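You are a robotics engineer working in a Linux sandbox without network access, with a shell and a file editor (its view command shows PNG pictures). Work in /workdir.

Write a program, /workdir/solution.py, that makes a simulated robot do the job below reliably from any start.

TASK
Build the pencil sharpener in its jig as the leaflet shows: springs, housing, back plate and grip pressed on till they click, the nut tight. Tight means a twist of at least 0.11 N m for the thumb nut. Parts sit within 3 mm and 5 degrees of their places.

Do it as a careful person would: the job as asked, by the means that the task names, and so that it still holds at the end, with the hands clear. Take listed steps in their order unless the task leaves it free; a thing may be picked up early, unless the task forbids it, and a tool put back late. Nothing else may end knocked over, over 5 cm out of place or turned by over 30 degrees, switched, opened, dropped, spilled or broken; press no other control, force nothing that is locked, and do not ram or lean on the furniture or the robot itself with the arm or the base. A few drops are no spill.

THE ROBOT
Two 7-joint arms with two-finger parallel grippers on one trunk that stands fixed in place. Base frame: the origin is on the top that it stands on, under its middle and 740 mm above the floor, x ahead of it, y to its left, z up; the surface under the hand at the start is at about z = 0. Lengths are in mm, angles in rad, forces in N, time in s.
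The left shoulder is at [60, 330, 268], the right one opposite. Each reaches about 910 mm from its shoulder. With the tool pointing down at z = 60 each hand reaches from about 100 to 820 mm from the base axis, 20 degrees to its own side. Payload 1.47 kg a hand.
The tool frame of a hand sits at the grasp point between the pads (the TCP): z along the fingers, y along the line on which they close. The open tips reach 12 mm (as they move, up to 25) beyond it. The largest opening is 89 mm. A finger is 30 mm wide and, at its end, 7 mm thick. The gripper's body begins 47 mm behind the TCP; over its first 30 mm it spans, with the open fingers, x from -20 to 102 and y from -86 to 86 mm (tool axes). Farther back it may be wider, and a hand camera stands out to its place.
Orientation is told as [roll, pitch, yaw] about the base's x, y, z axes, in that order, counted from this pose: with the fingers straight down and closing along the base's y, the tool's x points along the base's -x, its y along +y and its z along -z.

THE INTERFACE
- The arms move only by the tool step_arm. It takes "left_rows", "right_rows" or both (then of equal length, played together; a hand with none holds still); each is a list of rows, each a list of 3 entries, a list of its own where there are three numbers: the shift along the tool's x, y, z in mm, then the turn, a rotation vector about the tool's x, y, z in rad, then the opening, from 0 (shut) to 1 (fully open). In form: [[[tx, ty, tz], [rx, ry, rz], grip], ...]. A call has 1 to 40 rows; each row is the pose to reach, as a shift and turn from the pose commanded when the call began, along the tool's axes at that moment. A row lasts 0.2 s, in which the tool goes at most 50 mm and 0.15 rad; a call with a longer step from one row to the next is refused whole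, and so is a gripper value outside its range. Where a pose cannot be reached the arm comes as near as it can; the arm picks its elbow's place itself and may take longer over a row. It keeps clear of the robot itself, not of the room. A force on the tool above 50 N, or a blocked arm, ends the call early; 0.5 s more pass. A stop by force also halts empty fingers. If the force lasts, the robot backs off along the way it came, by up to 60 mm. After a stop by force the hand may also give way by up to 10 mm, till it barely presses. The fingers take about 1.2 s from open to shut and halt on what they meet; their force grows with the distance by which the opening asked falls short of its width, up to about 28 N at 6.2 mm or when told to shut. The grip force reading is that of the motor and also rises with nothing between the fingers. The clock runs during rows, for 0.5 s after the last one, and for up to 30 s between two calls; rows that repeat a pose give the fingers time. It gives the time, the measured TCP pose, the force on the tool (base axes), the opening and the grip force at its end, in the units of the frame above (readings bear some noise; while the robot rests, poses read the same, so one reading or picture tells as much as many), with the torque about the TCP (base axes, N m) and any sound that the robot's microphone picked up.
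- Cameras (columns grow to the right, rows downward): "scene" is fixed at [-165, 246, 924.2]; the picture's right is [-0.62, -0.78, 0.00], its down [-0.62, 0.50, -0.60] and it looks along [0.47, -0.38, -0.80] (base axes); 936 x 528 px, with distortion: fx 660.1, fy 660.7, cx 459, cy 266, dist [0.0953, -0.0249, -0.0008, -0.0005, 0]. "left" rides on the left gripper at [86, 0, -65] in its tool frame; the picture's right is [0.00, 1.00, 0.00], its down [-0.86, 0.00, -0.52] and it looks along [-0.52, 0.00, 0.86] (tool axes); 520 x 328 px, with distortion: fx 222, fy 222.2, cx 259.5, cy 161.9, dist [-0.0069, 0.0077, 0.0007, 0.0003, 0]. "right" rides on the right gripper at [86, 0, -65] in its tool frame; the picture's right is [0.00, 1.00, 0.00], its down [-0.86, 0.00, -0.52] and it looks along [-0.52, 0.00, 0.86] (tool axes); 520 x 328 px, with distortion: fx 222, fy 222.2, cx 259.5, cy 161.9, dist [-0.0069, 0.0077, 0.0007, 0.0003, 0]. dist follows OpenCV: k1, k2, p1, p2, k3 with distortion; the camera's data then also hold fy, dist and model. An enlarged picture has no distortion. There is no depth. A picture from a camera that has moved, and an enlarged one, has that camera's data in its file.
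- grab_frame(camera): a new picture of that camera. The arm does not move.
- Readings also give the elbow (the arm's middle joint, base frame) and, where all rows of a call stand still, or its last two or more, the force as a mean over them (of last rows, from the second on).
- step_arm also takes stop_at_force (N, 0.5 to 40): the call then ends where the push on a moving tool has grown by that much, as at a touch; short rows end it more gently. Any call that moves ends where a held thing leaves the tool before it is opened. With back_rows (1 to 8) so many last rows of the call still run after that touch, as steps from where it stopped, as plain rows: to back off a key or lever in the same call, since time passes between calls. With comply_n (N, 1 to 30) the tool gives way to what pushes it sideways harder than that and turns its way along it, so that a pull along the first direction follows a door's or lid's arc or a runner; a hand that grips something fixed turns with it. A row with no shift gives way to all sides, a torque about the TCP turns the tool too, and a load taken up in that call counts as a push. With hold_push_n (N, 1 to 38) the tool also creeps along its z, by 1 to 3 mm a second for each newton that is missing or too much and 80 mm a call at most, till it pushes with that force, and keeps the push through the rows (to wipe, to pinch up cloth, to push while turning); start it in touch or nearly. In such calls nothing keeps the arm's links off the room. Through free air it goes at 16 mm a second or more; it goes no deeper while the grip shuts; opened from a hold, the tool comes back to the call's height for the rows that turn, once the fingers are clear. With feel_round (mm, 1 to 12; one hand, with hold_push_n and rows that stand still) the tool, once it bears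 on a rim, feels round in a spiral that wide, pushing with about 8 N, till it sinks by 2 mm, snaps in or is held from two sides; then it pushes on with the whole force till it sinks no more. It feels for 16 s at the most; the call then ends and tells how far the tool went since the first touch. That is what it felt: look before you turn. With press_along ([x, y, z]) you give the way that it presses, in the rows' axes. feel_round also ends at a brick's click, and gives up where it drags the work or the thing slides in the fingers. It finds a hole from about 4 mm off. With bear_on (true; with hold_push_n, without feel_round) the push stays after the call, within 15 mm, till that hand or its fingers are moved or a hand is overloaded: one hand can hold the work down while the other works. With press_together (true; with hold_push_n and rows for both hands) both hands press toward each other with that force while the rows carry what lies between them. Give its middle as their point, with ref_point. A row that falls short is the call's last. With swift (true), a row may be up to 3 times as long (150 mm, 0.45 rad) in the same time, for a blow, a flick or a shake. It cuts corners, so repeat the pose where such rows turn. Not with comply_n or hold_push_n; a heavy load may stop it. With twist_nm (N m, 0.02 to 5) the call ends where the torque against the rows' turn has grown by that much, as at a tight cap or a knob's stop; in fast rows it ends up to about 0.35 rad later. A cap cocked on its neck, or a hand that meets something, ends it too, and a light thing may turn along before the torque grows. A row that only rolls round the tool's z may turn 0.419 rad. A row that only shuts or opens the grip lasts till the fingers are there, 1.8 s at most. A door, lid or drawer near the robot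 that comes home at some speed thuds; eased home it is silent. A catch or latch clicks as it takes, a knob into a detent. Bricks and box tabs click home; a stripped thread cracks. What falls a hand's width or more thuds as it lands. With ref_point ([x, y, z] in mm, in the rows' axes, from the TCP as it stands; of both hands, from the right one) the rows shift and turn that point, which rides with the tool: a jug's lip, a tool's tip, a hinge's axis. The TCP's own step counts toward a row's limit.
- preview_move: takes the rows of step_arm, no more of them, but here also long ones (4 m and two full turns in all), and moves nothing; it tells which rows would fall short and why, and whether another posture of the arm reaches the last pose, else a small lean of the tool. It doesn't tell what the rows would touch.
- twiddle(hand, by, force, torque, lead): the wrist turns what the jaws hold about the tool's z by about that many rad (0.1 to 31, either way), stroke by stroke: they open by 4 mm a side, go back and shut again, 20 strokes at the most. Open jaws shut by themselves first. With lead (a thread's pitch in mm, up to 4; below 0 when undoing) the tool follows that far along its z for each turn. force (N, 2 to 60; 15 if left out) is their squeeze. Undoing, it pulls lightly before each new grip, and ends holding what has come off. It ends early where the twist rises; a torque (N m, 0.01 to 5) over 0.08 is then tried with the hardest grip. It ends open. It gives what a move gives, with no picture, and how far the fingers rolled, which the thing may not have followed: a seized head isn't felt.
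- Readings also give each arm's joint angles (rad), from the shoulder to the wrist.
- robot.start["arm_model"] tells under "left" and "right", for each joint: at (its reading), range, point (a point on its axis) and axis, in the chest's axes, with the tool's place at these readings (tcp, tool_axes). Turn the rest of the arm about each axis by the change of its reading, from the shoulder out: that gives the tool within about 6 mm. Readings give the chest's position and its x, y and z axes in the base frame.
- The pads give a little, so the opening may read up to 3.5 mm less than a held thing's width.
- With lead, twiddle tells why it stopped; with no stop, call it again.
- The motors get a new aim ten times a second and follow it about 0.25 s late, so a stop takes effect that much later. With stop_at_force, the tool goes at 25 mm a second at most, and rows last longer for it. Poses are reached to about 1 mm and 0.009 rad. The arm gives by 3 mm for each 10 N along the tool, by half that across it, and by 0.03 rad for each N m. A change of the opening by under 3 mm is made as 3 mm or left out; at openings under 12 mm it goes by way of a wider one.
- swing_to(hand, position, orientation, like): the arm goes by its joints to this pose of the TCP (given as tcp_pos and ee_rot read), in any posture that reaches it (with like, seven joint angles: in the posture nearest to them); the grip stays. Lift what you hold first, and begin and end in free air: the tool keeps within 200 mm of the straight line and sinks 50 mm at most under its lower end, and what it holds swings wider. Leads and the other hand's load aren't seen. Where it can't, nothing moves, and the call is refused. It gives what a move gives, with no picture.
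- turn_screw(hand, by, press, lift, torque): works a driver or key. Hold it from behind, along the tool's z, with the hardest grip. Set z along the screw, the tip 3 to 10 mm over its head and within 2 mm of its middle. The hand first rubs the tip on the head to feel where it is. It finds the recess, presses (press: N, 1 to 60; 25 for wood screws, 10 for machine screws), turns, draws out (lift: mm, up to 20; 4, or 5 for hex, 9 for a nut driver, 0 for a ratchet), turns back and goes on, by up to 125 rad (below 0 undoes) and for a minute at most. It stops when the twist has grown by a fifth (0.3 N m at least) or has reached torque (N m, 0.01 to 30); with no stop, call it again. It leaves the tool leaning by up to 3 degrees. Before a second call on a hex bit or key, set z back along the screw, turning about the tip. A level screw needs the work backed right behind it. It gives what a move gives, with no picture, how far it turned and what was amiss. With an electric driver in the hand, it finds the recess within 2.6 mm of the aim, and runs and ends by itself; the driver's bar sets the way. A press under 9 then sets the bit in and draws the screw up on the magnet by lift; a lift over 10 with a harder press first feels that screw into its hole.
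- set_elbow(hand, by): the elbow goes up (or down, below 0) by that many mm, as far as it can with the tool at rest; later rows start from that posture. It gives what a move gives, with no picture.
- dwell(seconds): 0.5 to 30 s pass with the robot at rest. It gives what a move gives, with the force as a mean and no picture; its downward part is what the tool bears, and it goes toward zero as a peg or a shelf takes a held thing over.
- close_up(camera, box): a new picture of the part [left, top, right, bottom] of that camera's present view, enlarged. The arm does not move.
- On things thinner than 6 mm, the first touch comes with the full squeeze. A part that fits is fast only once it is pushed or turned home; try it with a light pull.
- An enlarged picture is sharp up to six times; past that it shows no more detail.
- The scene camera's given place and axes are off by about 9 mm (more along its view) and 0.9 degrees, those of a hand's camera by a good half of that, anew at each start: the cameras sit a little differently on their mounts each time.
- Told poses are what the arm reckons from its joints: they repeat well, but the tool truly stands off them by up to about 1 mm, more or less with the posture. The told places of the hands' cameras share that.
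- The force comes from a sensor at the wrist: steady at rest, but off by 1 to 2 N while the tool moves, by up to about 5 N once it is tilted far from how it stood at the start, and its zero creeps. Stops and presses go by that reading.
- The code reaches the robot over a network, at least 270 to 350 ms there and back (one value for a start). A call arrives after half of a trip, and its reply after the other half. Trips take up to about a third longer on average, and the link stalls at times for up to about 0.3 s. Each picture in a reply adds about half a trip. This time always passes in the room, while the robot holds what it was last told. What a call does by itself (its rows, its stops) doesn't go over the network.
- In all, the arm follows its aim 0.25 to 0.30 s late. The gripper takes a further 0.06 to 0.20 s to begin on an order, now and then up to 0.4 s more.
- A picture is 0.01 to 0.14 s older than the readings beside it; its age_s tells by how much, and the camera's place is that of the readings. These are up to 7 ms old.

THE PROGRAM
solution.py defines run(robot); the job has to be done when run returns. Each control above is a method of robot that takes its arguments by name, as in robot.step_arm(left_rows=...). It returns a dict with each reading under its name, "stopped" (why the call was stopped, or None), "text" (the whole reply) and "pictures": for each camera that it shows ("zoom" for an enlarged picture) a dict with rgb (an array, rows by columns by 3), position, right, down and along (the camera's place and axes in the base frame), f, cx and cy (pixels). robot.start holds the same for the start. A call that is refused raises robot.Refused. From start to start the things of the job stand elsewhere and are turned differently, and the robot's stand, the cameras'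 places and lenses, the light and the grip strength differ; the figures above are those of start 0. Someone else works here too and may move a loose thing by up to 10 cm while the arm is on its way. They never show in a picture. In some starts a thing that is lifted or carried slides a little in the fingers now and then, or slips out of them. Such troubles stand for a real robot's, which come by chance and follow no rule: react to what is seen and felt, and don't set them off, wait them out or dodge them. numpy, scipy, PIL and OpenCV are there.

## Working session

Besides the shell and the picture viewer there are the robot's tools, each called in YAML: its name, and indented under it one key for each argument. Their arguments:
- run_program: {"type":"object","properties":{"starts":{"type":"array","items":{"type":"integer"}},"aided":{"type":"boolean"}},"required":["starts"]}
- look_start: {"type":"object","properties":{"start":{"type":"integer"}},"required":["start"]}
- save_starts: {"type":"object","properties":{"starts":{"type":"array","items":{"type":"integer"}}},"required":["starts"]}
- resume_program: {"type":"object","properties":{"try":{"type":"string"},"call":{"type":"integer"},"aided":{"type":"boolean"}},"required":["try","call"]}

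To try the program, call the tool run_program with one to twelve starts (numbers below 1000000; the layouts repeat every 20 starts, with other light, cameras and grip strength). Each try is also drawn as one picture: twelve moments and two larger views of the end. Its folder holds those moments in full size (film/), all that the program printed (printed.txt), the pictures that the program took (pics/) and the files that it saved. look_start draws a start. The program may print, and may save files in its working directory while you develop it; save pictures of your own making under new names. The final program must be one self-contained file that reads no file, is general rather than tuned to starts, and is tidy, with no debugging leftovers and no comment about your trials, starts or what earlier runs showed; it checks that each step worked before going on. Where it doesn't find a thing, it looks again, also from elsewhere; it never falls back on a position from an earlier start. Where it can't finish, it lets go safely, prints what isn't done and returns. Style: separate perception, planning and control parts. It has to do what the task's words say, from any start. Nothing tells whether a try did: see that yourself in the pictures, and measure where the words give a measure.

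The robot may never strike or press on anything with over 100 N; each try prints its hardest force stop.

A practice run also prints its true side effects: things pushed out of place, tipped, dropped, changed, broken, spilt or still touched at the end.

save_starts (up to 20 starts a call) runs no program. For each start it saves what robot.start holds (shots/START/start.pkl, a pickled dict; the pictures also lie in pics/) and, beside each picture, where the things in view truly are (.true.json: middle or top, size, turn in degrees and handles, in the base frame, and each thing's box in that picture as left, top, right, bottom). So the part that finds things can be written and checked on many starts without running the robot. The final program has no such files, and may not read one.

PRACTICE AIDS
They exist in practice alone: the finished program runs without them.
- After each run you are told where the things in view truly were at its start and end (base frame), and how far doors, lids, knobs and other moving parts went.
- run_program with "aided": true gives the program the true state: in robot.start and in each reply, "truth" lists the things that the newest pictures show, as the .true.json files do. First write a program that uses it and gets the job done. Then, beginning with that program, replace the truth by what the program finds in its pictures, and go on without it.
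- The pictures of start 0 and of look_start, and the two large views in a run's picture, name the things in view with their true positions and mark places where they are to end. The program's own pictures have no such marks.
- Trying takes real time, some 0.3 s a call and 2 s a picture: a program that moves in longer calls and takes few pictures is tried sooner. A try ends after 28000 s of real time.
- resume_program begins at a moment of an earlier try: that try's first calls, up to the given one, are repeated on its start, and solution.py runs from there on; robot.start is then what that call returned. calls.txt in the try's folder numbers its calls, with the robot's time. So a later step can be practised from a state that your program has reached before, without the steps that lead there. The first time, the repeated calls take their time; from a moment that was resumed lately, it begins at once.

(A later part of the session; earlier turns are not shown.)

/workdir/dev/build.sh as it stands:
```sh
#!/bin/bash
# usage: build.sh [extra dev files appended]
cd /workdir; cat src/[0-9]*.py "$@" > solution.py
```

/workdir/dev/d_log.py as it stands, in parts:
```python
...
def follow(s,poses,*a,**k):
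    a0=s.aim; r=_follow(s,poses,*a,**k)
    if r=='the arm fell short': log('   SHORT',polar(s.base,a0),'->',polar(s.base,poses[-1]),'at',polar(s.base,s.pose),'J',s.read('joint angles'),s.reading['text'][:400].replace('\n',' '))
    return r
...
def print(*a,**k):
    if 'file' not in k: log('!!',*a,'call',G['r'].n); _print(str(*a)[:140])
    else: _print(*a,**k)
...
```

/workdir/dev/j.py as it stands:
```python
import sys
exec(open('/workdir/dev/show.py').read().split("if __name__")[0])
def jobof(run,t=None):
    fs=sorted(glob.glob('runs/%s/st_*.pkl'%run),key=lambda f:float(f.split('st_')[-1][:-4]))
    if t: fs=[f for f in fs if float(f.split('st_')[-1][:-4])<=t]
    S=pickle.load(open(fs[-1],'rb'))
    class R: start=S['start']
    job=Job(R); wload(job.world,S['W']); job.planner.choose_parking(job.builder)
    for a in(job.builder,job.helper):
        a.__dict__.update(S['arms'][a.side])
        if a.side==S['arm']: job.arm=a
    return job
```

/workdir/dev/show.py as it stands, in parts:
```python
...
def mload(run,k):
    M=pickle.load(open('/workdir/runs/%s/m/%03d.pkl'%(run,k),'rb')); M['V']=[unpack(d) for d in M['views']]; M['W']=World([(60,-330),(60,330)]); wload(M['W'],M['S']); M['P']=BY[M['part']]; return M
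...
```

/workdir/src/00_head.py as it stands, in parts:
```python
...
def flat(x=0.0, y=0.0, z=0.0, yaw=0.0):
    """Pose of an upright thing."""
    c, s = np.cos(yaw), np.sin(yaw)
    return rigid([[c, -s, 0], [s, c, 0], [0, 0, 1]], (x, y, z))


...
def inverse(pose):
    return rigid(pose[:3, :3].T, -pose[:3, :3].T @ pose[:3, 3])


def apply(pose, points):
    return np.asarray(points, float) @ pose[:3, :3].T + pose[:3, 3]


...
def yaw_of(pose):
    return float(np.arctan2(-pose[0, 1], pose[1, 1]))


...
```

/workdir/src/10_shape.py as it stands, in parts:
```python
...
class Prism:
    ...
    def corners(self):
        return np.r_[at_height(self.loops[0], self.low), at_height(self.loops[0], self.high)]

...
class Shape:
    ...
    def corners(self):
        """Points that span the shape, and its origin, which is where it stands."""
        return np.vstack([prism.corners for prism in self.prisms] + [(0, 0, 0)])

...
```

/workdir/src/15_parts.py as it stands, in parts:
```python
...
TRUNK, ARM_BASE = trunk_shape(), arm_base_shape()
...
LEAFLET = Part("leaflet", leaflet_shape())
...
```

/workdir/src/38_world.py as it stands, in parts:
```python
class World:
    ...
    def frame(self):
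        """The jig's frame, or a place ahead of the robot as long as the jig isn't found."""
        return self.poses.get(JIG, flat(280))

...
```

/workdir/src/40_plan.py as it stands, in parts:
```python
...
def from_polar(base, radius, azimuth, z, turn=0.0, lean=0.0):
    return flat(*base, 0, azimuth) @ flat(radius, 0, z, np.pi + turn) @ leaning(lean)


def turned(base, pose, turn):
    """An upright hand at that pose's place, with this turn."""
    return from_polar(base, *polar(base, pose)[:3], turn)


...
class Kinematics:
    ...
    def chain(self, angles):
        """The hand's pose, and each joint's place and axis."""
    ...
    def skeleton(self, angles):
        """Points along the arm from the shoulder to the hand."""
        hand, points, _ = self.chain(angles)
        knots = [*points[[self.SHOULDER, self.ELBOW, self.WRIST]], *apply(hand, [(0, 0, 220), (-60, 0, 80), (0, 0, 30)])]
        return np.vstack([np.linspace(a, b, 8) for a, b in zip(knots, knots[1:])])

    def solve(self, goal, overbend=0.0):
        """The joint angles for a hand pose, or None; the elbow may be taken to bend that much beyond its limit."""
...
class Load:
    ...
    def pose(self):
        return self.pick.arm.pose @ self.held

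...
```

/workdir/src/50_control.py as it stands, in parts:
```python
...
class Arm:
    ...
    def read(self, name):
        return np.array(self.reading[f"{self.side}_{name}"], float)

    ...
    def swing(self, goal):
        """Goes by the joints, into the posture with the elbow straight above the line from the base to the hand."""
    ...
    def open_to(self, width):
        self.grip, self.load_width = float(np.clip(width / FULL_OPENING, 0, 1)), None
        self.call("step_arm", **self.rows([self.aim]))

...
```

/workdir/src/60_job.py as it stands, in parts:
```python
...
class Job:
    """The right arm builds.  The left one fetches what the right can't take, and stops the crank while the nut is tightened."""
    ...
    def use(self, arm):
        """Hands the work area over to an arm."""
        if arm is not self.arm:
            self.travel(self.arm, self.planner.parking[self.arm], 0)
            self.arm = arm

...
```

```bash
cd /workdir && for r in $(ls -d runs/04*start107 runs/04*start7 runs/03[89]*start7 2>/dev/null); do echo "## $r"; awk '/== fit the drawer/,/== saved after fit the drawer/' $r/log.txt | grep -v "locate" | cut -c1-200 | head -6; done; sed -n 278,290p runs/047_start127/calls.txt; grep -l "REFUSED" runs/0[34]*/log.txt; cat > /tmp/e.py <<'E'
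exec(open('/workdir/dev/j.py').read())
np.set_printoptions(suppress=True,linewidth=200,precision=2)
job=jobof('047_start127'); W=job.world; P=job.planner
M=mload('047_start127',67); v=M['V'][0]; print(v.hand, apply(v.hand,[(-86,0,65),(-102,-86,47),(-102,86,47),(20,86,47),(20,-86,47)]))
print(TRUNK.corners.min(0),TRUNK.corners.max(0))
E
python /tmp/e.py 2>&1 | cut -c1-200 | head -30; sed -n '/^def trunk_shape/,/^def hand_boxes/p' src/15_parts.py | head -60; sed -n '/^def hand_boxes/,/^$/p' src/*.py
```

```text
## runs/041_start7
## runs/042_start7
== fit the drawer call 263 t 430.4 real 631 cpu 58 pics 79
   approach right fit [453.05   1.55 102.63  -2.06  -0.  ] w46 aside0.0 c0.5 t441.3
   grasp w 46.0 now 46.0 F[ 0.   0.1 -0.4]
   line_up 16 [0.4 -0.4 0.1|0.000 0.004 -0.001]
   # 288 step_arm touch  [191.3, -70.6, 79.3] t 473.6
   feel_down [-0.1 0.3 0.4|0.000 0.004 -0.001] F[ 0.  -0.3  0.7] w46.0
## runs/046_start107
== fit the drawer call 296 t 486.2 real 666 cpu 63 pics 89
   approach right fit [452.26   1.55 102.63  -2.06  -0.  ] w46 aside0.0 lean0.0 c0.5 t497.4
   grasp w 46.1 now 46.1 F[-0.3  0.4 -0.5]
   # 312 step_arm stopped in row 8 (right hand): the held thing left the tool; the commanded pose is now the measured one  [149.2, 31.6, 134.9] t 513.9
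!! Setback in 'fit the drawer': the part slipped out of the fingers. call 312
   seek drawer 0.05 [187.45  -4.22]
278 443.5 s step_arm
279 444.7 s swing_to
280 446.6 s step_arm
281 448.6 s step_arm
282 450.9 s step_arm
283 453.1 s step_arm
284 455.3 s step_arm
285 457.6 s step_arm
286 459.8 s step_arm
287 461.9 s step_arm
288 464.1 s step_arm
289 466.0 s step_arm
290 468.1 s step_arm
runs/032_start12/log.txt
runs/042_start7/log.txt
runs/043_start16/log.txt
runs/043_start18/log.txt
runs/044_start103/log.txt
runs/044_start106/log.txt
runs/045_start117/log.txt
runs/045_start118/log.txt
runs/045_start123/log.txt
runs/046_start107/log.txt
runs/046_start114/log.txt
runs/046_start123/log.txt
runs/046_start143/log.txt
runs/047_start121/log.txt
runs/047_start127/log.txt
runs/047_start129/log.txt
runs/047_start163/log.txt
runs/047_start183/log.txt
[[ -0.87  -0.49   0.    67.  ]
 [  0.49  -0.87   0.   122.2 ]
 [  0.     0.     1.    90.9 ]
 [  0.     0.     0.     1.  ]] [[142.46  80.61 155.69]
 [198.1  148.01 137.33]
 [114.65  -2.39 137.97]
 [  7.97  56.8  138.27]
 [ 91.42 207.2  137.63]]
[-199.  -50.    0.] [ 75.  50. 720.]
def trunk_shape():
    shape = Shape(2.0)
    for low, high in ((0, 20), (20, 60)):
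        shape.solid(circle(0, 0, 50), low, high, "dark")
    shape.solid(rectangle(-50, 75, -25, 25), 85, 118, "dark")
    shape.solid(circle(-75, 0, 36), 85, 125, "dark")
    for low in range(120, 720, 40):
        shape.solid(circle(-0.3 * (low - 100), 0, 25), low, low + 40, "dark")
    return shape


FULL_OPENING = 88.8
PAD_HALF_WIDTH = 16.0
TOOL_AXES = np.array([-1.0, 1.0, -1.0])


def finger_reach(opening):
    """How far the tips lie beyond the TCP; the fingers swing on links."""
    return float(np.sqrt(55 ** 2 - (opening / 2 - 8.93) ** 2) - 30.04)


def finger_boxes(opening):
    """The fingers as boxes (x0, x1, y0, y1, z0) in the hand's frame."""
    tip, gap = -finger_reach(opening), opening / 2
    finger = [(-16, 16, gap, gap + 7, tip), (-8, 8, gap + 7, gap + 14, tip + 8), (-18, 18, gap, gap + 30, tip + 41),
              (-20, 20, gap, gap + 42, tip + 55), (-9, 9, gap, gap + 52, tip + 61)]
    return finger + [(x0, x1, -y1, -y0, z) for x0, x1, y0, y1, z in finger]


def hand_boxes(opening):
def hand_boxes(opening):
    body = [(-24, 24, -53, 53, 48), (-38, 38, -53, 53, 75), (0, 64, -22, 22, 80), (-48, 48, -48, 48, 130)]
    return finger_boxes(opening) + body + [(-104, 0, -40, 40, 67), (-122, 0, -40, 40, 84)]
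awk: fatal: cannot open file `runs/041_start7/log.txt' for reading: No such file or directory
```

View /workdir/runs/047_start127/film.png

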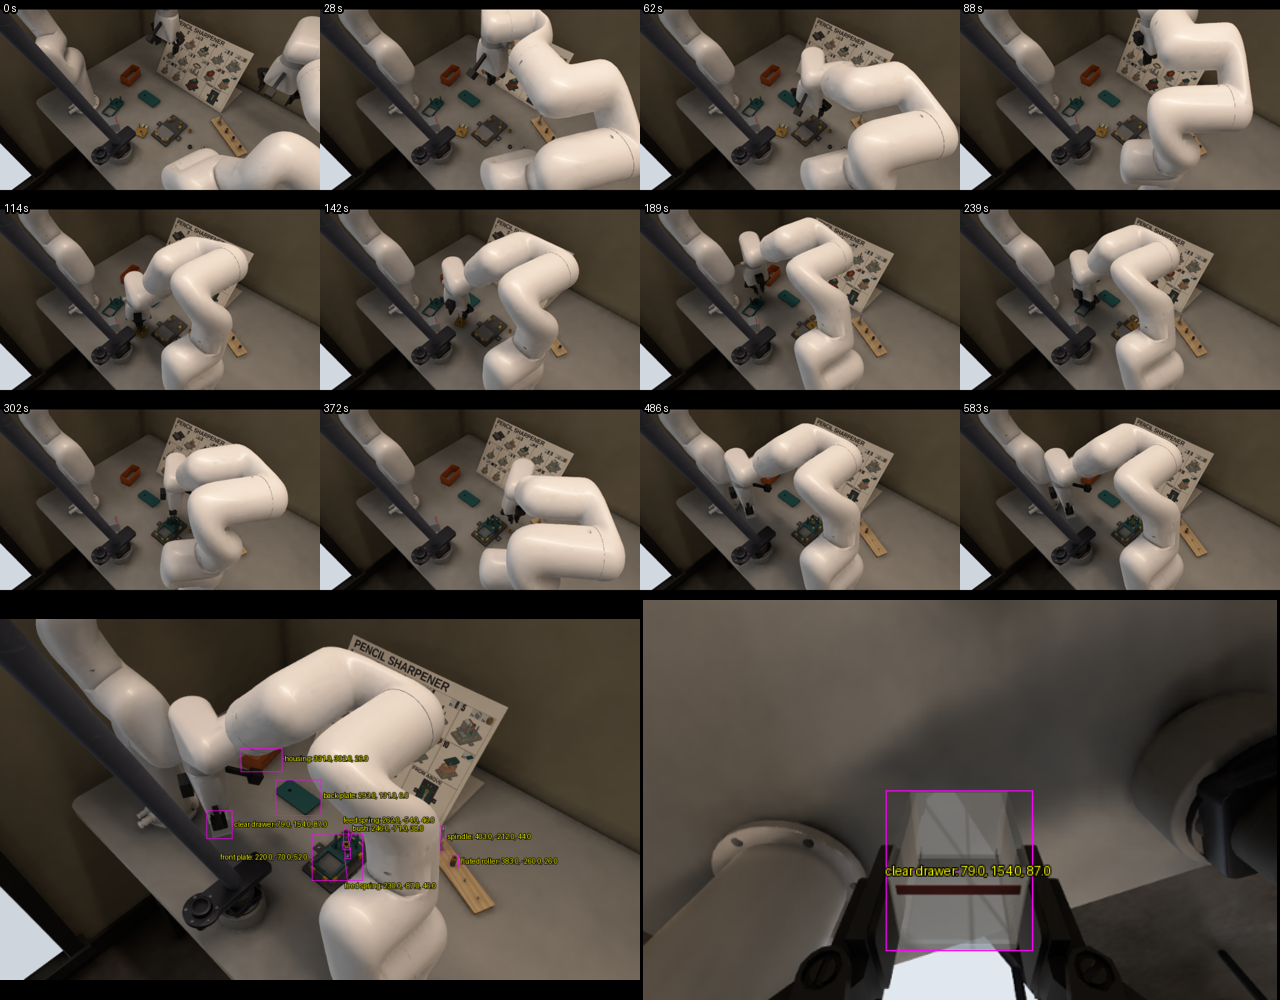

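```bash
cd /workdir && for r in runs/04[4-7]*; do n=$(grep -c REFUSED $r/log.txt); [ $n -gt 0 ] && echo "$r $n $(grep REFUSED $r/log.txt | sed -E 's/.*REFUSED//' | sort | uniq -c | cut -c1-120 | tr '\n' ';')"; done; for s in 163 183; do echo "#### $s"; awk '/== fit the grip/,/== saved after fit the grip/' runs/047_start$s/log.txt | grep -v "locate" | cut -c1-520 | head -24; done
```

```text
runs/044_start103 14      14  it found no way there; nothing moved;
runs/044_start106 1       1  it found no way there; nothing moved;
runs/045_start117 1       1  it found no way there; nothing moved;
runs/045_start118 1       1  it found no way there; nothing moved;
runs/045_start123 138     138  it found no way there; nothing moved;
runs/046_start107 4       4  it found no way there; nothing moved;
runs/046_start114 5       5  it found no way there; nothing moved;
runs/046_start123 9       9  it found no way there; nothing moved;
runs/046_start143 6       6  it found no way there; nothing moved;
runs/047_start121 1       1  it found no way there; nothing moved;
runs/047_start127 66      66  it found no way there; nothing moved;
runs/047_start129 1       1  it found no way there; nothing moved;
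runs/047_start163 8       8  it found no way there; nothing moved;
runs/047_start183 10      10  it found no way there; nothing moved;
#### 163
== fit the grip call 801 t 1369.2 real 2161 cpu 103 pics 212
   # 809 step_arm stopped in row 4 (right hand): the arm was blocked (forearm on something outside); the commanded pose is now the measured one  [8.7, -132.8, 82.3] t 1384.2
   # 814 step_arm stopped in row 4 (right hand): the arm was blocked (forearm on something outside); the commanded pose is now the measured one  [8.2, -131.3, 84.4] t 1393.5
   # 819 step_arm stopped in row 4 (right hand): the arm was blocked (forearm on something outside); the commanded pose is now the measured one  [21.5, -140.8, 78.7] t 1402.5
   # 820 step_arm stopped in row 3 (right hand): the arm was blocked (forearm on something outside); the commanded pose is now the measured one  [13.2, -125.9, 96.0] t 1405.2
   SHORT [201.91   1.81  99.07   1.83  -0.  ] -> [260.     1.81 244.68   1.83  -0.  ] at [261.98   1.81 217.     1.82   0.01] J [ 2.06 -0.74 -0.21  2.68 -0.17  1.23 -1.65] time_s: 1407.3 left_tcp_pos: [320.3, 329.7, 599.9] left_ee_rot: [0.0, 0.0, -3.14] left_ft_force: [0.3, -0.7, -0.3] left_ft_torque: [0.1, 0.05, -0.03] left_grip_width: 0.0 left_gripper_force: 22.7 left_joint angles: [-0.054, -0.26, 0.035, 1.121, 0.012, 2.281, -0.012] left_elbow: [35.2, 327.0, 564.9] right_tcp_pos: [-0.8, -75.4, 217.0] right_ee_rot
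!! Setback in 'fit the grip': a move of the right arm ended early: the arm fell short. call 821
   seek grip 0.59 [  12.96 -143.92]
   survey missing [] t1417.8
   # 840 step_arm stopped in row 4 (right hand): the arm was blocked (forearm on something outside); the commanded pose is now the measured one  [6.5, -133.2, 82.5] t 1437.6
   # 845 step_arm stopped in row 4 (right hand): the arm was blocked (forearm on something outside); the commanded pose is now the measured one  [14.8, -140.5, 83.4] t 1446.5
   # 846 step_arm stopped in row 3 (right hand): the arm was blocked (forearm on something outside); the commanded pose is now the measured one  [15.2, -136.7, 96.3] t 1448.6
!! Setback in 'fit the grip': a move of the right arm ended early: stopped in row 3 (right hand): the arm was blocked (forearm on something outside); the commanded pose is now the measured one. call 846
   seek grip 0.56 [  12.75 -143.85]
   survey missing [] t1462.5
   # 863 swing_to REFUSED it found no way there; nothing moved
   # 865 swing_to REFUSED it found no way there; nothing moved
   approach left FETCH [476.01  -1.67  75.36  -0.44  -0.  ] w17 aside0 lean0 c4.7 t1484.3
   grasp w 16.3 now 16.3 F[ 0.2 -0.6  0. ]
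   # 886 step_arm touch  [299.7, -228.6, 600.2] t 1506.0
   set_down [493.17  -1.27  70.7   -0.84  -0.  ]
   approach right fit [239.67   0.91  75.36   0.    -0.  ] w17 aside0.0 lean0.0 c0.0 t1526.0
   grasp w 16.3 now 16.3 F[0.  0.9 0.2]
   line_up 20 [0.5 0.5 0.6|0.002 -0.000 -0.001]
#### 183
== fit the grip call 789 t 1392.7 real 2142 cpu 102 pics 211
   # 797 step_arm stopped in row 1 (right hand): the arm was blocked (forearm on something outside); the commanded pose is now the measured one  [13.0, -122.7, 126.6] t 1406.6
   # 802 step_arm stopped in row 1 (right hand): the arm was blocked; the commanded pose is now the measured one  [10.9, -123.3, 127.6] t 1413.5
   # 807 step_arm stopped in row 4 (right hand): the arm was blocked (forearm on something outside); the commanded pose is now the measured one  [15.5, -142.5, 83.8] t 1421.8
   # 808 step_arm stopped in row 3 (right hand): the arm was blocked (forearm on something outside); the commanded pose is now the measured one  [6.2, -125.0, 105.9] t 1424.3
   SHORT [204.37   1.81 109.     1.83  -0.  ] -> [260.     1.81 244.69   1.83  -0.  ] at [261.79   1.83 223.2    1.81   0.01] J [ 1.99 -0.75 -0.13  2.68 -0.11  1.23 -1.71] time_s: 1426.5 left_tcp_pos: [319.7, 330.1, 600.0] left_ee_rot: [0.002, 0.0, -3.14] left_ft_force: [0.1, 0.5, 0.0] left_ft_torque: [-0.11, 0.01, -0.03] left_grip_width: 0.0 left_gripper_force: 21.0 left_joint angles: [-0.054, -0.262, 0.031, 1.121, 0.012, 2.283, -0.014] left_elbow: [35.0, 327.2, 564.8] right_tcp_pos: [-6.9, -76.9, 223.2] right_ee_
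!! Setback in 'fit the grip': a move of the right arm ended early: the arm fell short. call 809
   seek grip 0.51 [  14.8  -145.37]
   survey missing [] t1437.0
   # 826 step_arm stopped in row 1 (right hand): the arm was blocked (forearm on something outside); the commanded pose is now the measured one  [11.6, -123.0, 128.3] t 1448.6
   # 831 step_arm stopped in row 1 (right hand): the arm was blocked (forearm on something outside); the commanded pose is now the measured one  [14.2, -125.0, 126.5] t 1456.5
   # 834 preview right hand would fall short: row 8 (row 8: joint 4, 7 at its end (1 is at the shoulder); short by 21.0 mm and 0.0 rad; another posture of the arm reaches the last pose)
   # 841 swing_to REFUSED it found no way there; nothing moved
   # 843 swing_to REFUSED it found no way there; nothing moved
   # 845 swing_to REFUSED it found no way there; nothing moved
   approach left FETCH [477.51  -1.67  75.36  -0.71  -0.  ] w17 aside0 lean0 c5.6 t1484.9
   grasp w 16.8 now 16.8 F[0.2 0.3 0.1]
   # 866 step_arm touch  [299.7, -228.6, 600.3] t 1507.6
   set_down [470.21  -1.29  70.6   -1.08  -0.  ]
   approach right fit [243.82   1.01  75.36   0.    -0.  ] w17 aside0.0 lean0.0 c0.0 t1526.8
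   grasp w 16.5 now 16.5 F[-0.3  0.3 -0.5]
   line_up 20 [0.4 0.3 -0.8|0.007 0.003 -0.001]
   feel_down [0.6 -0.8 1.3|-0.007 -0.004 0.000] F[-1.4  0.8  2.5] w16.5
   # 900 step_arm None snap [232.4, 164.8, 142.9] t 1561.2
```

```bash
cd /workdir && cat > /tmp/e.py <<'E'
exec(open('/workdir/dev/j.py').read())
np.set_printoptions(suppress=True,linewidth=200,precision=2)
job=jobof('047_start163',1370); W=job.world; P=job.planner; a=job.builder; F=inverse(W.frame)
print(W.frame[:2,3],yaw_of(W.frame),apply(F,[(*a.base,0),(*job.helper.base,0)]), apply(F,W.poses[LEAFLET][:3,3]))
for J in ([2.06,-0.74,-0.21,2.68,-0.17,1.23,-1.65],[1.99,-0.75,-0.13,2.68,-0.11,1.23,-1.71]):
    s=apply(F,a.joints.skeleton(np.array(J))); print(s[:,0].max(), s[[0,7,15]].round())
for p in ((8.7,-132.8,82.3),(21.5,-140.8,78.7),(13,-122.7,126.6),(6.2,-125,105.9),(13,-145,75),(13,-145,35),(-0.8,-75.4,217),(-0.8,-75.4,245)):
    h=turned(a.base,flat(*p),0); J=a.joints.solve(h,0.5); s=apply(F,a.joints.skeleton(J)); print(p,J,s[:,0].max().round(),s[7].round())
print(a.joints.limits.T)
E
python /tmp/e.py 2>&1 | cut -c1-200 | head -40; grep -h "blocked" runs/04[4-7]*/log.txt | grep '#' | cut -c1-200 | sed -E 's/.*(stopped in row [0-9]+ |stopped )//' | cut -c1-70 | sort | uniq -c; grep -h "approach right" runs/047_start163/log.txt | cut -c1-120
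```

```text
[265.6  131.42] -0.7888782193851415 [[ 182.74 -471.09   -0.64]
 [-285.57   -6.03   -0.64]] [256.12 123.51  -0.24]
338.82835205721454 [[ 183. -471.  267.]
 [ 339. -507.  518.]
 [  23. -363.  464.]]
336.3422535114843 [[ 183. -471.  267.]
 [ 336. -522.  517.]
 [  23. -372.  468.]]
(8.7, -132.8, 82.3) [ 1.83 -0.8   0.    3.13  0.    0.81 -0.  ] 332.0 [ 332. -558.  510.]
(21.5, -140.8, 78.7) [ 1.77 -0.86  0.    3.17 -0.    0.83 -0.  ] 340.0 [ 340. -574.  498.]
(13, -122.7, 126.6) [ 1.79 -0.88  0.    3.03 -0.    1.   -0.  ] 346.0 [ 346. -573.  494.]
(6.2, -125, 105.9) [ 1.83 -0.83  0.    3.07 -0.    0.9  -0.  ] 339.0 [ 339. -561.  504.]
(13, -145, 75) [ 1.82 -0.86  0.    3.18 -0.    0.82 -0.  ] 345.0 [ 345. -567.  498.]
(13, -145, 35) [ 1.82 -0.61  0.    3.22  0.    0.53 -0.  ] 290.0 [ 290. -535.  537.]
(-0.8, -75.4, 217) [ 1.81 -0.75  0.    2.7  -0.    1.19 -0.  ] 320.0 [ 320. -555.  518.]
(-0.8, -75.4, 245) [ 1.81 -0.76  0.    2.62 -0.    1.28 -0.  ] 323.0 [ 323. -557.  516.]
[[-3.05 -2.02 -3.05 -0.05 -3.05 -1.66 -3.05]
 [ 3.05  2.06  3.05  3.16  3.05  3.11  3.05]]
      8 (left hand): the arm was blocked (forearm on something outside); the c
      1 (left hand): the arm was blocked; the commanded pose is now the measur
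     33 (right hand): the arm was blocked (forearm on something outside); the 
      1 (right hand): the arm was blocked (hand on the robot's body); the comm
      2 (right hand): the arm was blocked; the commanded pose is now the measu
   approach right fit [689.84   1.31  94.53  -2.22  -0.  ] w46 aside0.0 lean0.0 c0.6 t122.1
   approach right FETCH [733.03   0.9  110.25   2.48   0.15] w8 aside8 lean0.15 c1.8 t171.9
   approach right fit [288.77   0.82 104.57  -1.63  -0.  ] w58 aside0.0 lean0.0 c0.4 t216.2
   approach right fit [254.17   1.25 136.22   0.    -0.  ] w10 aside0.0 lean0.0 c0.0 t263.9
   approach right fit [209.86   1.3  136.14   0.    -0.  ] w10 aside0.0 lean0.0 c0.0 t312.7
   approach right FETCH [600.3    1.42  67.73  -1.56   0.3 ] w16 aside12 lean0.3 c3.7 t373.9
   approach right fit [619.97   1.3   64.11   0.    -0.  ] w16 aside12.7 lean0.0 c0.0 t407.0
   approach right fit [621.34   1.18 102.63  -1.32  -0.  ] w46 aside0.0 lean0.0 c0.3 t456.2
   approach right fit [350.73   1.18 136.04  -0.18  -0.  ] w8 aside0.0 lean0.0 c0.0 t495.2
   approach right fit [296.75   1.21  90.18   0.    -0.  ] w12 aside0.0 lean0.0 c0.0 t551.7
   approach right fit [454.69   1.42  57.02   0.09  -0.  ] w42 aside0.0 lean0.0 c0.0 t704.9
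   approach right fit [638.65   1.17  98.57  -1.44  -0.  ] w58 aside0.0 lean0.0 c0.4 t801.7
   approach right fit [639.38   0.98  57.21   0.38  -0.  ] w58 aside0.0 lean0.0 c0.1 t866.1
   approach right fit [408.56   1.31  58.12   0.79  -0.  ] w18 aside0.0 lean0.0 c0.2 t926.9
   approach right fit [289.04   0.93  74.36   1.2   -0.  ] w18 aside0.0 lean0.0 c0.3 t1040.7
   approach right fit [260.04   2.19  63.27  -1.83  -0.  ] w24 aside0.0 lean0.0 c6.9 t1091.2
   approach right fit [239.67   0.91  75.36   0.    -0.  ] w17 aside0.0 lean0.0 c0.0 t1526.0
```

View /workdir/runs/047_start163/film.png

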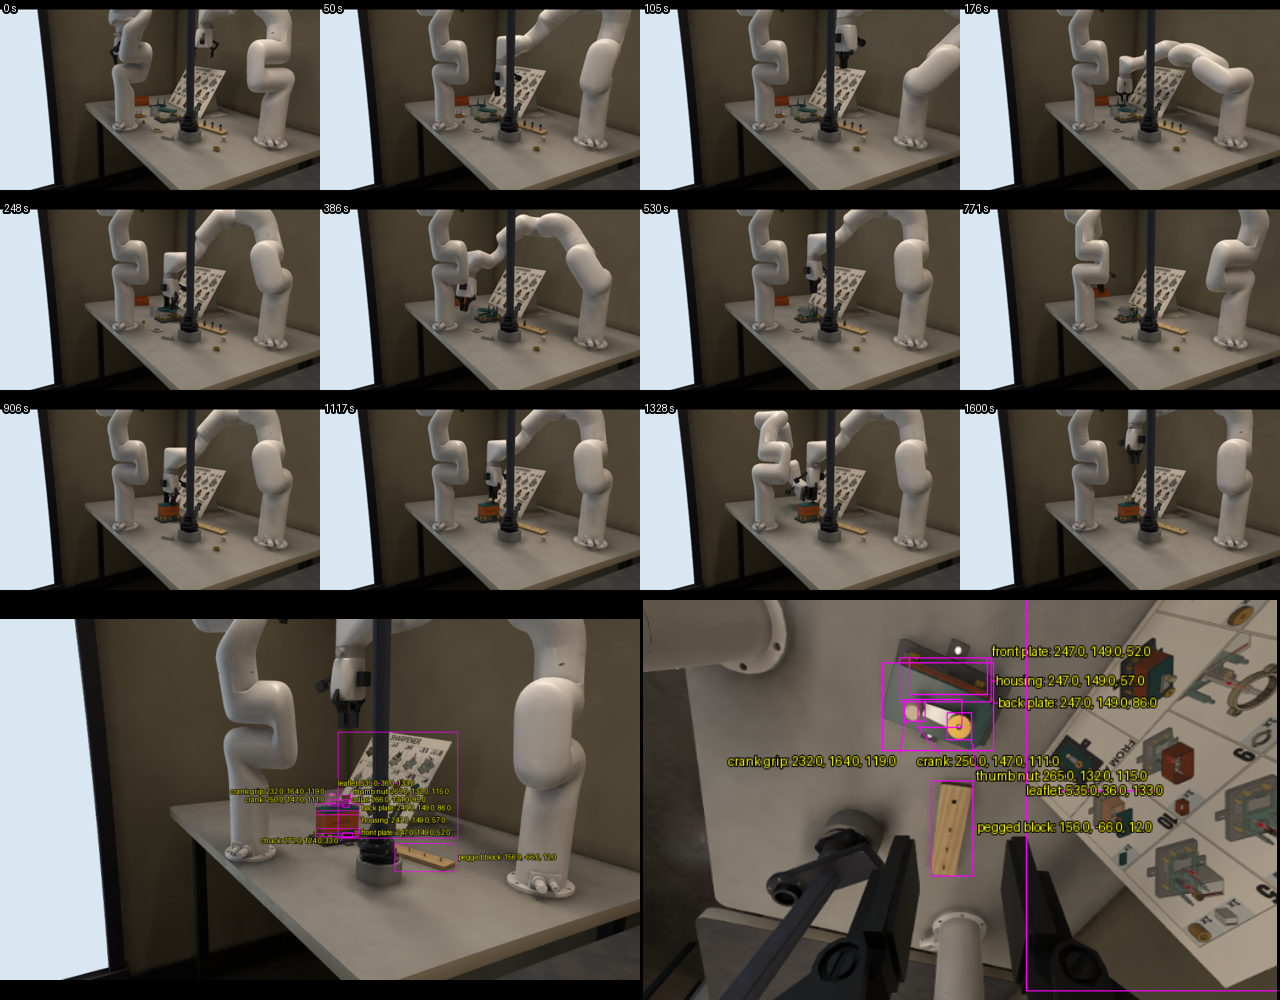

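```bash
cd /workdir && grep -l "left hand): the arm was blocked" runs/04[4-7]*/log.txt; cat > /tmp/e.py <<'E'
exec(open('/workdir/dev/j.py').read())
np.set_printoptions(suppress=True,linewidth=200,precision=2)
job=jobof('047_start163',1370); W=job.world; P=job.planner; a=job.builder; F=inverse(W.frame)
def pts(J):
    h,p,ax=a.joints.chain(J); k=p[4]+ax[4]*((p[3]-p[4])@ax[4]); return apply(F,[p[3],k])[:,0].round(), (ax[3]@F[0,:3]).round(2)
for J in ([2.06,-0.74,-0.21,2.68,-0.17,1.23,-1.65],[1.99,-0.75,-0.13,2.68,-0.11,1.23,-1.71]): print(pts(np.array(J)))
for p in ((8.7,-132.8,82.3),(8.2,-131.3,84.4),(21.5,-140.8,78.7),(13.2,-125.9,96),(13,-122.7,126.6),(6.2,-125,105.9),(13,-145,75),(13,-145,35),(-0.8,-75.4,217),(-0.8,-75.4,245)):
    h=turned(a.base,flat(*p),0); J=a.joints.solve(h,0.5); print(p,pts(J))
print('ok poses')
for r,az,z in ((254,1.25,136),(210,1.3,136),(210,1.3,245),(260,1.3,245),(260,2.19,63),(260,2.19,180),(260,2.19,245),(240,.91,75),(260,0,600),(290,1.6,330),(290,2.0,330)):
    J=a.joints.solve(from_polar(a.base,r,az,z),.5); print(r,az,z,pts(J))
E
python /tmp/e.py 2>&1 | cut -c1-200 | head -40; awk '/== fit the thumb/,/== saved after fit the thumb/' runs/047_start163/log.txt | grep -v "locate" | cut -c1-220 | head -24;  awk '/== fit the thumb/,/== saved after fit the thumb/' runs/047_start183/log.txt | grep -v "locate" | cut -c1-220 | head -24; grep -n "REFUSED" runs/047_start163/log.txt | cut -c1-80
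```

```text
runs/044_start106/log.txt
(array([339., 317.]), np.float64(-0.43))
(array([336., 314.]), np.float64(-0.44))
(8.7, -132.8, 82.3) (array([332., 286.]), np.float64(-0.5))
(8.2, -131.3, 84.4) (array([332., 285.]), np.float64(-0.5))
(21.5, -140.8, 78.7) (array([340., 296.]), np.float64(-0.55))
(13.2, -125.9, 96) (array([333., 290.]), np.float64(-0.53))
(13, -122.7, 126.6) (array([346., 310.]), np.float64(-0.53))
(6.2, -125, 105.9) (array([339., 297.]), np.float64(-0.5))
(13, -145, 75) (array([345., 299.]), np.float64(-0.51))
(13, -145, 35) (array([290., 233.]), np.float64(-0.51))
(-0.8, -75.4, 217) (array([320., 296.]), np.float64(-0.52))
(-0.8, -75.4, 245) (array([323., 304.]), np.float64(-0.52))
ok poses
254 1.25 136 (array([246., 225.]), np.float64(-0.89))
210 1.3 136 (array([282., 263.]), np.float64(-0.87))
210 1.3 245 (array([290., 284.]), np.float64(-0.87))
260 1.3 245 (array([265., 254.]), np.float64(-0.87))
260 2.19 63 (array([246., 181.]), np.float64(-0.16))
260 2.19 180 (array([335., 298.]), np.float64(-0.16))
260 2.19 245 (array([347., 325.]), np.float64(-0.16))
240 0.91 75 (array([196., 188.]), np.float64(-0.99))
260 0 600 (array([165., 130.]), np.float64(-0.71))
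290 1.6 330 (array([281., 275.]), np.float64(-0.68))
290 2.0 330 (array([309., 302.]), np.float64(-0.35))
== fit the thumb nut call 693 t 1076.0 real 1613 cpu 93 pics 192
   approach right fit [260.04   2.19  63.27  -1.83  -0.  ] w24 aside0.0 lean0.0 c6.9 t1091.2
   grasp w 22.1 now 22.1 F[ 0.2  0.4 -0.4]
   line_up 15 [-0.1 -0.1 0.2|0.000 0.000 0.001]
   # 718 step_arm touch  [264.9, 131.9, 143.4] t 1117.1
   feel_down [0.3 -0.4 4.8|0.000 0.000 0.003] F[-0.1 -0.2  0.8] w22.1
  181 seated thumb nut 0.76 [0.1 -0.1 -0.1|-0.001 -0.013 0.000] seat [-0.7 -0.4 4.9|-0.001 -0.013 0.003] True truth[ 0.2 -0.7 -0.5] yaw 157.0 tilt 0
== saved after fit the thumb nut call 722
== fit the thumb nut call 696 t 1127.9 real 1632 cpu 94 pics 193
   approach right fit [258.34   2.18  63.27  -1.83  -0.  ] w24 aside0.0 lean0.0 c6.1 t1142.0
   grasp w 22.5 now 22.5 F[ 0.3  0.  -0.7]
   line_up 15 [-0.2 -1.0 0.2|0.002 0.004 0.006]
   # 722 step_arm touch  [265.0, 131.0, 143.1] t 1171.0
   feel_down [-0.1 0.5 4.9|-0.002 -0.005 -0.002] F[ 0.2 -0.1  0.4] w22.5
  182 seated thumb nut 0.79 [-0.0 -0.2 -0.2|-0.002 -0.018 -0.000] seat [-1.3 -0.4 4.8|-0.002 -0.018 -0.002] True truth[ 0.4 -0.2 -0.5] yaw 158.0 tilt 0
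== saved after fit the thumb nut call 726
108:   # 228 swing_to REFUSED it found no way there; nothing moved
198:   # 392 swing_to REFUSED it found no way there; nothing moved
199:   # 394 swing_to REFUSED it found no way there; nothing moved
200:   # 396 swing_to REFUSED it found no way there; nothing moved
201:   # 398 swing_to REFUSED it found no way there; nothing moved
202:   # 400 swing_to REFUSED it found no way there; nothing moved
397:   # 863 swing_to REFUSED it found no way there; nothing moved
398:   # 865 swing_to REFUSED it found no way there; nothing moved
```

```bash
cd /workdir && cat > dev/x_null.py <<'E'

def run(robot):
    job=Job(robot); job.use(job.builder); a=job.builder
    yaw=np.arctan2(.49,-.87)
    a.swing(flat(250,100,300,yaw)); a.open_to(46); a.swing(flat(200,150,160,yaw))
    for p in ((150,154,130),(110,154,130),(79,154,117),(70,170,117),(60,190,117)):
        try: print(p,a.follow([flat(*p,yaw)]),a.pose[:3,3])
        except Setback as e: print(e)
        for name,g in (('null',a.aim),('turn',a.aim@flat(yaw=.1))):
            try: a.swing(g); print('  ',name,'ok')
            except Setback as e: print('  ',name,str(e)[-40:])
        a.follow([flat(*p,yaw)])
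    try: a.swing(flat(250,100,300,yaw)); print('out ok')
    except Setback as e: print('out',e)
E
dev/build.sh dev/x_null.py; grep -l "hand on the robot's body" runs/04*/log.txt; grep -B3 -A2 "hand on the robot's body" runs/04[4-7]*/log.txt | cut -c1-260 | head
```

```text
runs/042_start12/log.txt
runs/045_start118/log.txt
runs/045_start118/log.txt-  150 locate collar 0.67 [0.4 -0.1 -0.0|-0.000 0.000 0.000] True truth[-0.6 -0.  -0.2] yaw -110.0 tilt 0
runs/045_start118/log.txt-  151 locate_held collar 0.64 (firm 0.64 loose 0.64) [1.7 -0.3 -0.9|-0.002 0.011 -0.000]  truth[ 0.2 -0.4 -0.6] yaw -110.0 tilt 0
runs/045_start118/log.txt-   # 576 step_arm touch  [157.8, -328.6, 36.6] t 920.4
runs/045_start118/log.txt:!! Setback in 'fit the collar': a move of the right arm ended early: stopped in row 1 (right hand): the force on the tool changed by as much as was asked (hand on the robot's body); the commanded pose now lies on the row's line, as fa
runs/045_start118/log.txt-  152 locate_held collar 0.67 (firm 0.67 loose 0.69) [1.7 -0.4 -0.9|-0.002 0.012 -0.000]  truth[-0.5 -0.7 -0.3] yaw -110.0 tilt 0
runs/045_start118/log.txt:   # 578 step_arm stopped in row 1 (right hand): the arm was blocked (hand on the robot's body); the commanded pose is now the measured one  [157.7, -328.6, 36.6] t 922.8
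runs/045_start118/log.txt:!! Setback in 'fit the collar': a move of the right arm ended early: stopped in row 1 (right hand): the arm was blocked (hand on the robot's body); the commanded pose is now the measured one. call 578
runs/045_start118/log.txt-  153 locate_held collar 0.67 (firm 0.67 loose 0.70) [1.6 -0.3 -0.9|-0.002 0.013 -0.000]  truth[-0.4 -0.7 -0.3] yaw -110.0 tilt 0
runs/045_start118/log.txt-   # 587 step_arm touch  [231.2, -492.3, 30.6] t 944.4
```

run_program:
  starts: [127]
  aided: true

```text
start 127: the program ran to its end; ended at 35 s after 27 calls; force stops 0; side effects: none; picture: runs/048_start127/film.png
truly, at the start (base frame, mm): chuck middle [137.0, 16.0, 23.0], turned -72.0 degrees; front plate middle [135.0, 215.0, 29.0], turned -78.0 degrees; bush middle [284.0, -141.0, 7.0], turned -81.0 degrees; spindle middle [403.0, -212.0, 44.0], turned -113.0 degrees; fluted roller middle [383.0, -260.0, 26.0], turned -113.0 degrees; clear drawer middle [67.0, 123.0, 27.0], turned -119.0 degrees; collar middle [222.0, -189.0, 4.0], turned -129.0 degrees; crank middle [250.0, -253.0, 12.0], turned -117.0 degrees; feed spring middle [366.0, -301.0, 27.0], turned -113.0 degrees; feed spring middle [348.0, -343.0, 27.0], turned -113.0 degrees; housing middle [331.0, 302.0, 26.0], turned -78.0 degrees; back plate middle [293.0, 131.0, 6.0], turned 1.0 degrees; leaflet middle [558.0, 30.0, 133.0], turned -90.0 degrees; pegged block middle [377.0, -273.0, 12.0], turned -113.0 degrees
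truly, at the end (base frame, mm): chuck middle [137.0, 16.0, 23.0], turned -72.0 degrees; front plate middle [135.0, 215.0, 29.0], turned -78.0 degrees; bush middle [284.0, -141.0, 7.0], turned -81.0 degrees; spindle middle [403.0, -212.0, 44.0], turned -113.0 degrees; fluted roller middle [383.0, -260.0, 26.0], turned -113.0 degrees; ring gear middle [71.0, -223.0, 4.0], turned -74.0 degrees; clear drawer middle [67.0, 123.0, 27.0], turned -119.0 degrees; collar middle [222.0, -189.0, 4.0], turned -129.0 degrees; crank middle [250.0, -253.0, 12.0], turned -117.0 degrees; feed spring middle [366.0, -301.0, 27.0], turned -113.0 degrees; feed spring middle [348.0, -343.0, 27.0], turned -113.0 degrees; housing middle [331.0, 302.0, 26.0], turned -78.0 degrees; back plate middle [293.0, 131.0, 6.0], turned 1.0 degrees; leaflet middle [558.0, 30.0, 133.0], turned -90.0 degrees
(150, 154, 130) None [150.5 154.  129.5]
   null ok
   turn ok
(110, 154, 130) None [112.8 153.9 129.3]
   null ve: it found no way there; nothing moved
   turn ok
(79, 154, 117) None [ 81.8 153.6 118.4]
   null ve: it found no way there; nothing moved
   turn ve: it found no way there; nothing moved
(70, 170, 117) the arm fell short [ 81.7 153.4 118.4]
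   null ve: it found no way there; nothing moved
   turn ve: it found no way there; nothing moved
(60, 190, 117) the arm fell short [ 81.7 153.4 118.4]
   null ve: it found no way there; nothing moved
   turn ve: it found no way there; nothing moved
out ok
```

```bash
cd /workdir && for s in 131 134 135 121; do echo "#### $s"; awk '/== fit the spindle/,0' runs/047_start$s/log.txt | awk '/DROP/,0' | cut -c1-200 | head -$([ $s = 121 ] && echo 60 || echo 5); done
```

```text
#### 131
DROP B spindle [ 350.41 -208.9    79.99]
!! Setback in 'fit the spindle': dropped on purpose. call 293
   seek spindle 0.17 [ 395.39 -252.53]
   seek_fallen 075 spindle 0.47 at [ 393.11 -250.24    8.25] tilt 1.65 views 6 truth[-4.2 -0.2  0.8] yaw -168.0 tilt 94
!! Setback in 'fit the spindle': there is no way to take the spindle. call 307
#### 134
DROP B spindle [ 290.91 -233.03   71.51]
!! Setback in 'fit the spindle': dropped on purpose. call 286
   seek spindle 0.26 [ 281.92 -186.03]
   seek_fallen 074 spindle 0.36 at [ 291.32 -192.32   14.5 ] tilt 1.58 views 6 truth[ 1.3  5.9 -2.8] yaw 78.0 tilt 98
   seek spindle 0.22 [ 307.89 -172.61]
#### 135
DROP B spindle [ 311.84 -272.06   71.24]
!! Setback in 'fit the spindle': dropped on purpose. call 279
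   seek spindle 0.25 [ 286.89 -239.87]
   seek_fallen 074 spindle 0.47 at [ 308.26 -232.78    8.49] tilt 1.58 views 6 truth[ 0.6 -0.6 -0.2] yaw -87.0 tilt 90
!! Setback in 'fit the spindle': there is no way to take the spindle. call 299
#### 121
DROP B spindle [ 342.78 -241.39   71.39]
!! Setback in 'fit the spindle': dropped on purpose. call 1097
   seek spindle 0.07 [ 289.06 -370.25]
   seek_fallen 157 spindle 0.33 at [ 361.73 -308.94   12.94] tilt 1.69 views 6 truth[ 0.8 -0.2 -4.1] yaw 114.0 tilt 100
   seek spindle 0.07 [ 282.96 -369.78]
   seek_fallen 158 spindle 0.42 at [ 358.19 -303.42   10.14] tilt 1.67 views 6 truth[ 2.  -2.  -2.4] yaw 114.0 tilt 100
   seek spindle 0.09 [ 287.83 -366.82]
   seek_fallen 159 spindle 0.37 at [ 360.4  -307.31    8.25] tilt 1.64 views 6 truth[ 1.6 -0.8 -1.7] yaw 114.0 tilt 100
!! capped
== end call 1132 t 2223.8 real 3303 cpu 740 pics 489
```

```bash
cd /workdir && cat dev/crop.py | head -30; cat src/36_fallen.py
```

```text
"""crop.py run:k ... : crops round the true place of the part, with the fit drawn"""
exec(open('/workdir/dev/show.py').read().split("if __name__")[0])
TN={'drawer':'clear drawer','roller':'fluted roller','grip':'crank grip','spring 1':'feed spring','spring 2':'feed spring'}
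def crops(M,pose=None,n=3,draw=True,size=400,at=None):
    P=M['P']; pose=M['pose'] if pose is None else pose; c=apply(pose,P.shape.middle)
    T=[t for t in M['truth'] if t['name']==TN.get(P.name,P.name)]
    if T and at is None: c=np.array(min(T,key=lambda t:np.linalg.norm(t['centre']-c))['centre'])
    out=[]
    for v in M['V']:
        p=v.project(c); s=v.focal/np.linalg.norm(c-v.pose[:3,3]); h=int((np.ptp(P.shape.corners,axis=0).max()*.75+8)*s)
        if v.contains(p,h*0.3) and v.sample(v.clear,c[None])[0]>.5 and len(out)<n:
            im=cv2.resize(cv2.getRectSubPix(v.rgb[...,::-1].copy(),(2*h,2*h),tuple(map(float,p))),(size,size),interpolation=cv2.INTER_CUBIC)
            if draw:
                tr=EdgeTrace(v,P.shape,pose,[],0)
                for q in ((tr.pixels-p)*size/(2*h)+size/2-.5).round().astype(int): cv2.circle(im,tuple(map(int,q)),0,(0,255,0),-1)
            out.append(im)
    return out+[np.zeros((size,size,3),np.uint8)]*(n-len(out))
if __name__=='__main__':
    ims=[]
    for a in sys.argv[1:]:
        run,k=a.split(':'); ims+=crops(mload(run,int(k)),draw=not os.environ.get('RAW'))
    tile(ims,3)
class StrayEdges:
    """The edges in a view's mask that no known body explains: for eight directions, how far each pixel is from the nearest one."""

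    def __init__(self, view, mask, known):
        gx, gy, light = view.slopes(1.0)
        doubled = (gx * gx - gy * gy).sum(2) + 2j * (gx * gy).sum(2)
        edges = (np.abs(doubled) > (0.025 * light) ** 2) & (mask > 0)
        traces = [EdgeTrace(view, shape, pose, known, 0) for shape, pose in known]
        pixels = np.vstack([trace.pixels for trace in traces]).round().astype(int)
        normals = np.vstack([trace.normals for trace in traces]) @ (1, 1j)
        self.view, self.gaps = view, np.zeros((8, *edges.shape), np.float32)
        for gaps, turn in zip(self.gaps, np.exp(-0.25j * np.pi * np.arange(8))):
            explained = np.zeros(edges.shape, np.uint8)
            explained[tuple(pixels[np.abs(np.angle(normals ** 2 * turn)) < 1.4].T[::-1])] = 1
            stray = edges & (np.abs(np.angle(doubled * turn)) < 0.6) & (cv2.dilate(explained, np.ones((9, 9))) == 0)
            gaps[:] = cv2.distanceTransform(np.uint8(~stray), cv2.DIST_L2, 3)
        self.pixels = np.argwhere(self.gaps.min(0) == 0)[:, ::-1]

    def match(self, edges, poses, width):
        """For each pose: the weight of the edge points that fall near stray edges, and of those that are in view."""
        points, tangents, _, radius, weights = (column.astype(np.float32) for column in edges)
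        near = self.view.contains(self.view.project(apply_all(poses, points.mean(0))), -40)
        local = (inverse(self.view.pose) @ poses[near]).astype(np.float32).transpose(0, 2, 1)
        places = points @ local[:, :3, :3] + local[:, 3:, :3]
        normals = unit(np.cross(tangents @ local[:, :3, :3], places))
        places += radius[:, None] * normals
        scale = self.view.focal / np.maximum(places[..., 2:], 1.0)
        column, row = (self.view.centre + scale * places[..., :2]).clip(0, self.view.size - 1).round().astype(int).T
        direction = np.round(np.arctan2(normals[..., 1], normals[..., 0]) * 8 / np.pi).astype(int).T % 8
        sums = np.zeros((2, len(poses)))
        sums[:, near] = weights @ np.exp(-self.gaps[direction, row, column] / (width * scale.T[0])), weights @ self.view.clear[row, column]
        return sums

    def scatter(self, part, levels, random, count):
        """Random poses in which a part rests at one of these levels, aslant if above the table, and touches a stray edge."""
        level, rests = random.choice(levels, count), part.shape.rests
        stances = rests[(random.normal((0, 0, 0.5), 1, (count, 3)) @ rests[:, 2, :3].T).argmax(1)]
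        poses = (from_vector(np.outer(level > 3, (0, 0, 0, 1, 1, 0)) * random.normal(0, 0.25, (count, 6)))
                 @ from_vector(np.outer(random.uniform(-np.pi, np.pi, count), (0, 0, 0, 0, 0, 1))) @ stances)
        poses[:, 2, 3] += level
        touching = apply_all(poses, random.choice(part.shape.edges[0], count))
        poses[:, :3, 3] += self.view.onto_plane(random.choice(self.pixels, count), touching[:, 2:]) - touching
        return poses


def fallen_guesses(strays, part, levels):
    """Rough poses for a part that may lie in any way: many random ones climb towards the stray edges, and the best are kept."""
    shape, random, free = part.shape, np.random.default_rng(0), float(max(levels) > 3)
    usable = np.flatnonzero((shape.edges[3] < 1) | ~shape.edges[2].any(1))
    edges = [column[usable[np.linspace(0, len(usable) - 1, 90).astype(int)]] for column in shape.edges]
    size, total = np.ptp(shape.corners, axis=0).max(), sum(len(stray.pixels) for stray in strays)

    def scores(poses, width):
        near, seen = np.sum([stray.match(edges, poses, width) for stray in strays], 0)
        return near / np.maximum(seen, (1 + free) * edges[4].sum())

    widths = np.geomspace(1 + size / 25, 0.6, 16)
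    seeds = [stray.scatter(part, levels, random, 1 + 10000 * len(stray.pixels) // total) for stray in strays * 6]
    poses = np.vstack(seeds)[np.argsort(-np.concatenate([scores(batch, widths[0]) for batch in seeds]))[:400]]
    for width in widths:
        tries = np.repeat(poses, 16, 0)
        steps = from_vector(random.normal(0, width, (len(tries), 6)) * (1, 1, free, 2 * free / size, 2 * free / size, 2 / size))
        steps[::16] = np.eye(4)
        centres = apply_all(tries, shape.middle)
        steps[:, :3, 3] += centres - apply_all(steps[:, :3, :3] @ np.eye(3, 4), centres)
        tries = steps @ tries
        tries[:, 2, 3] -= (tries[:, 2, :3] @ shape.corners.T + tries[:, 2, 3:]).min(1).clip(None, 0)
        rating = scores(tries, width).reshape(-1, 16)
        poses = tries[16 * np.arange(len(poses)) + rating.argmax(1)][np.argsort(-rating.max(1))]
    guesses = []
    for pose in poses:
        if all(np.abs(apply(pose - other, [(0, 0, 0), (0, 0, size)])).max() > size / 3 for other in guesses):
            guesses.append(pose)
    return guesses[:10]


def search_fallen(strays, part, levels, known):
    """The best fit for a part that may lie in any way at one of these levels over the table, among the known bodies.

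    Above the table a fit is freer to match anything, and counts a little less; so does one that is upside down.
    """
    shape, slack = part.shape, 2.0 if max(levels) > 3 else 0.3
    views, strays = [stray.view for stray in strays], [stray for stray in strays if len(stray.pixels)]

    def fitted(pose):
        fit = examine(views, shape, pose, part.turns, known, slack)
        share = share_in_view(views, shape, fit.pose, known) * (shape.heights(fit.pose).min() > -1.5)
        return replace(fit, score=fit.score * min(1.0, 1.6 * share) * (1 - 0.04 * slack - 0.03 * (tilt_of(fit.pose) > 2.6)))

    best = best_of(map(fitted, fallen_guesses(strays, part, levels) if strays else []))
    return best_of([best, *map(fitted, look_alikes(shape, best.pose, part.turns))])
```

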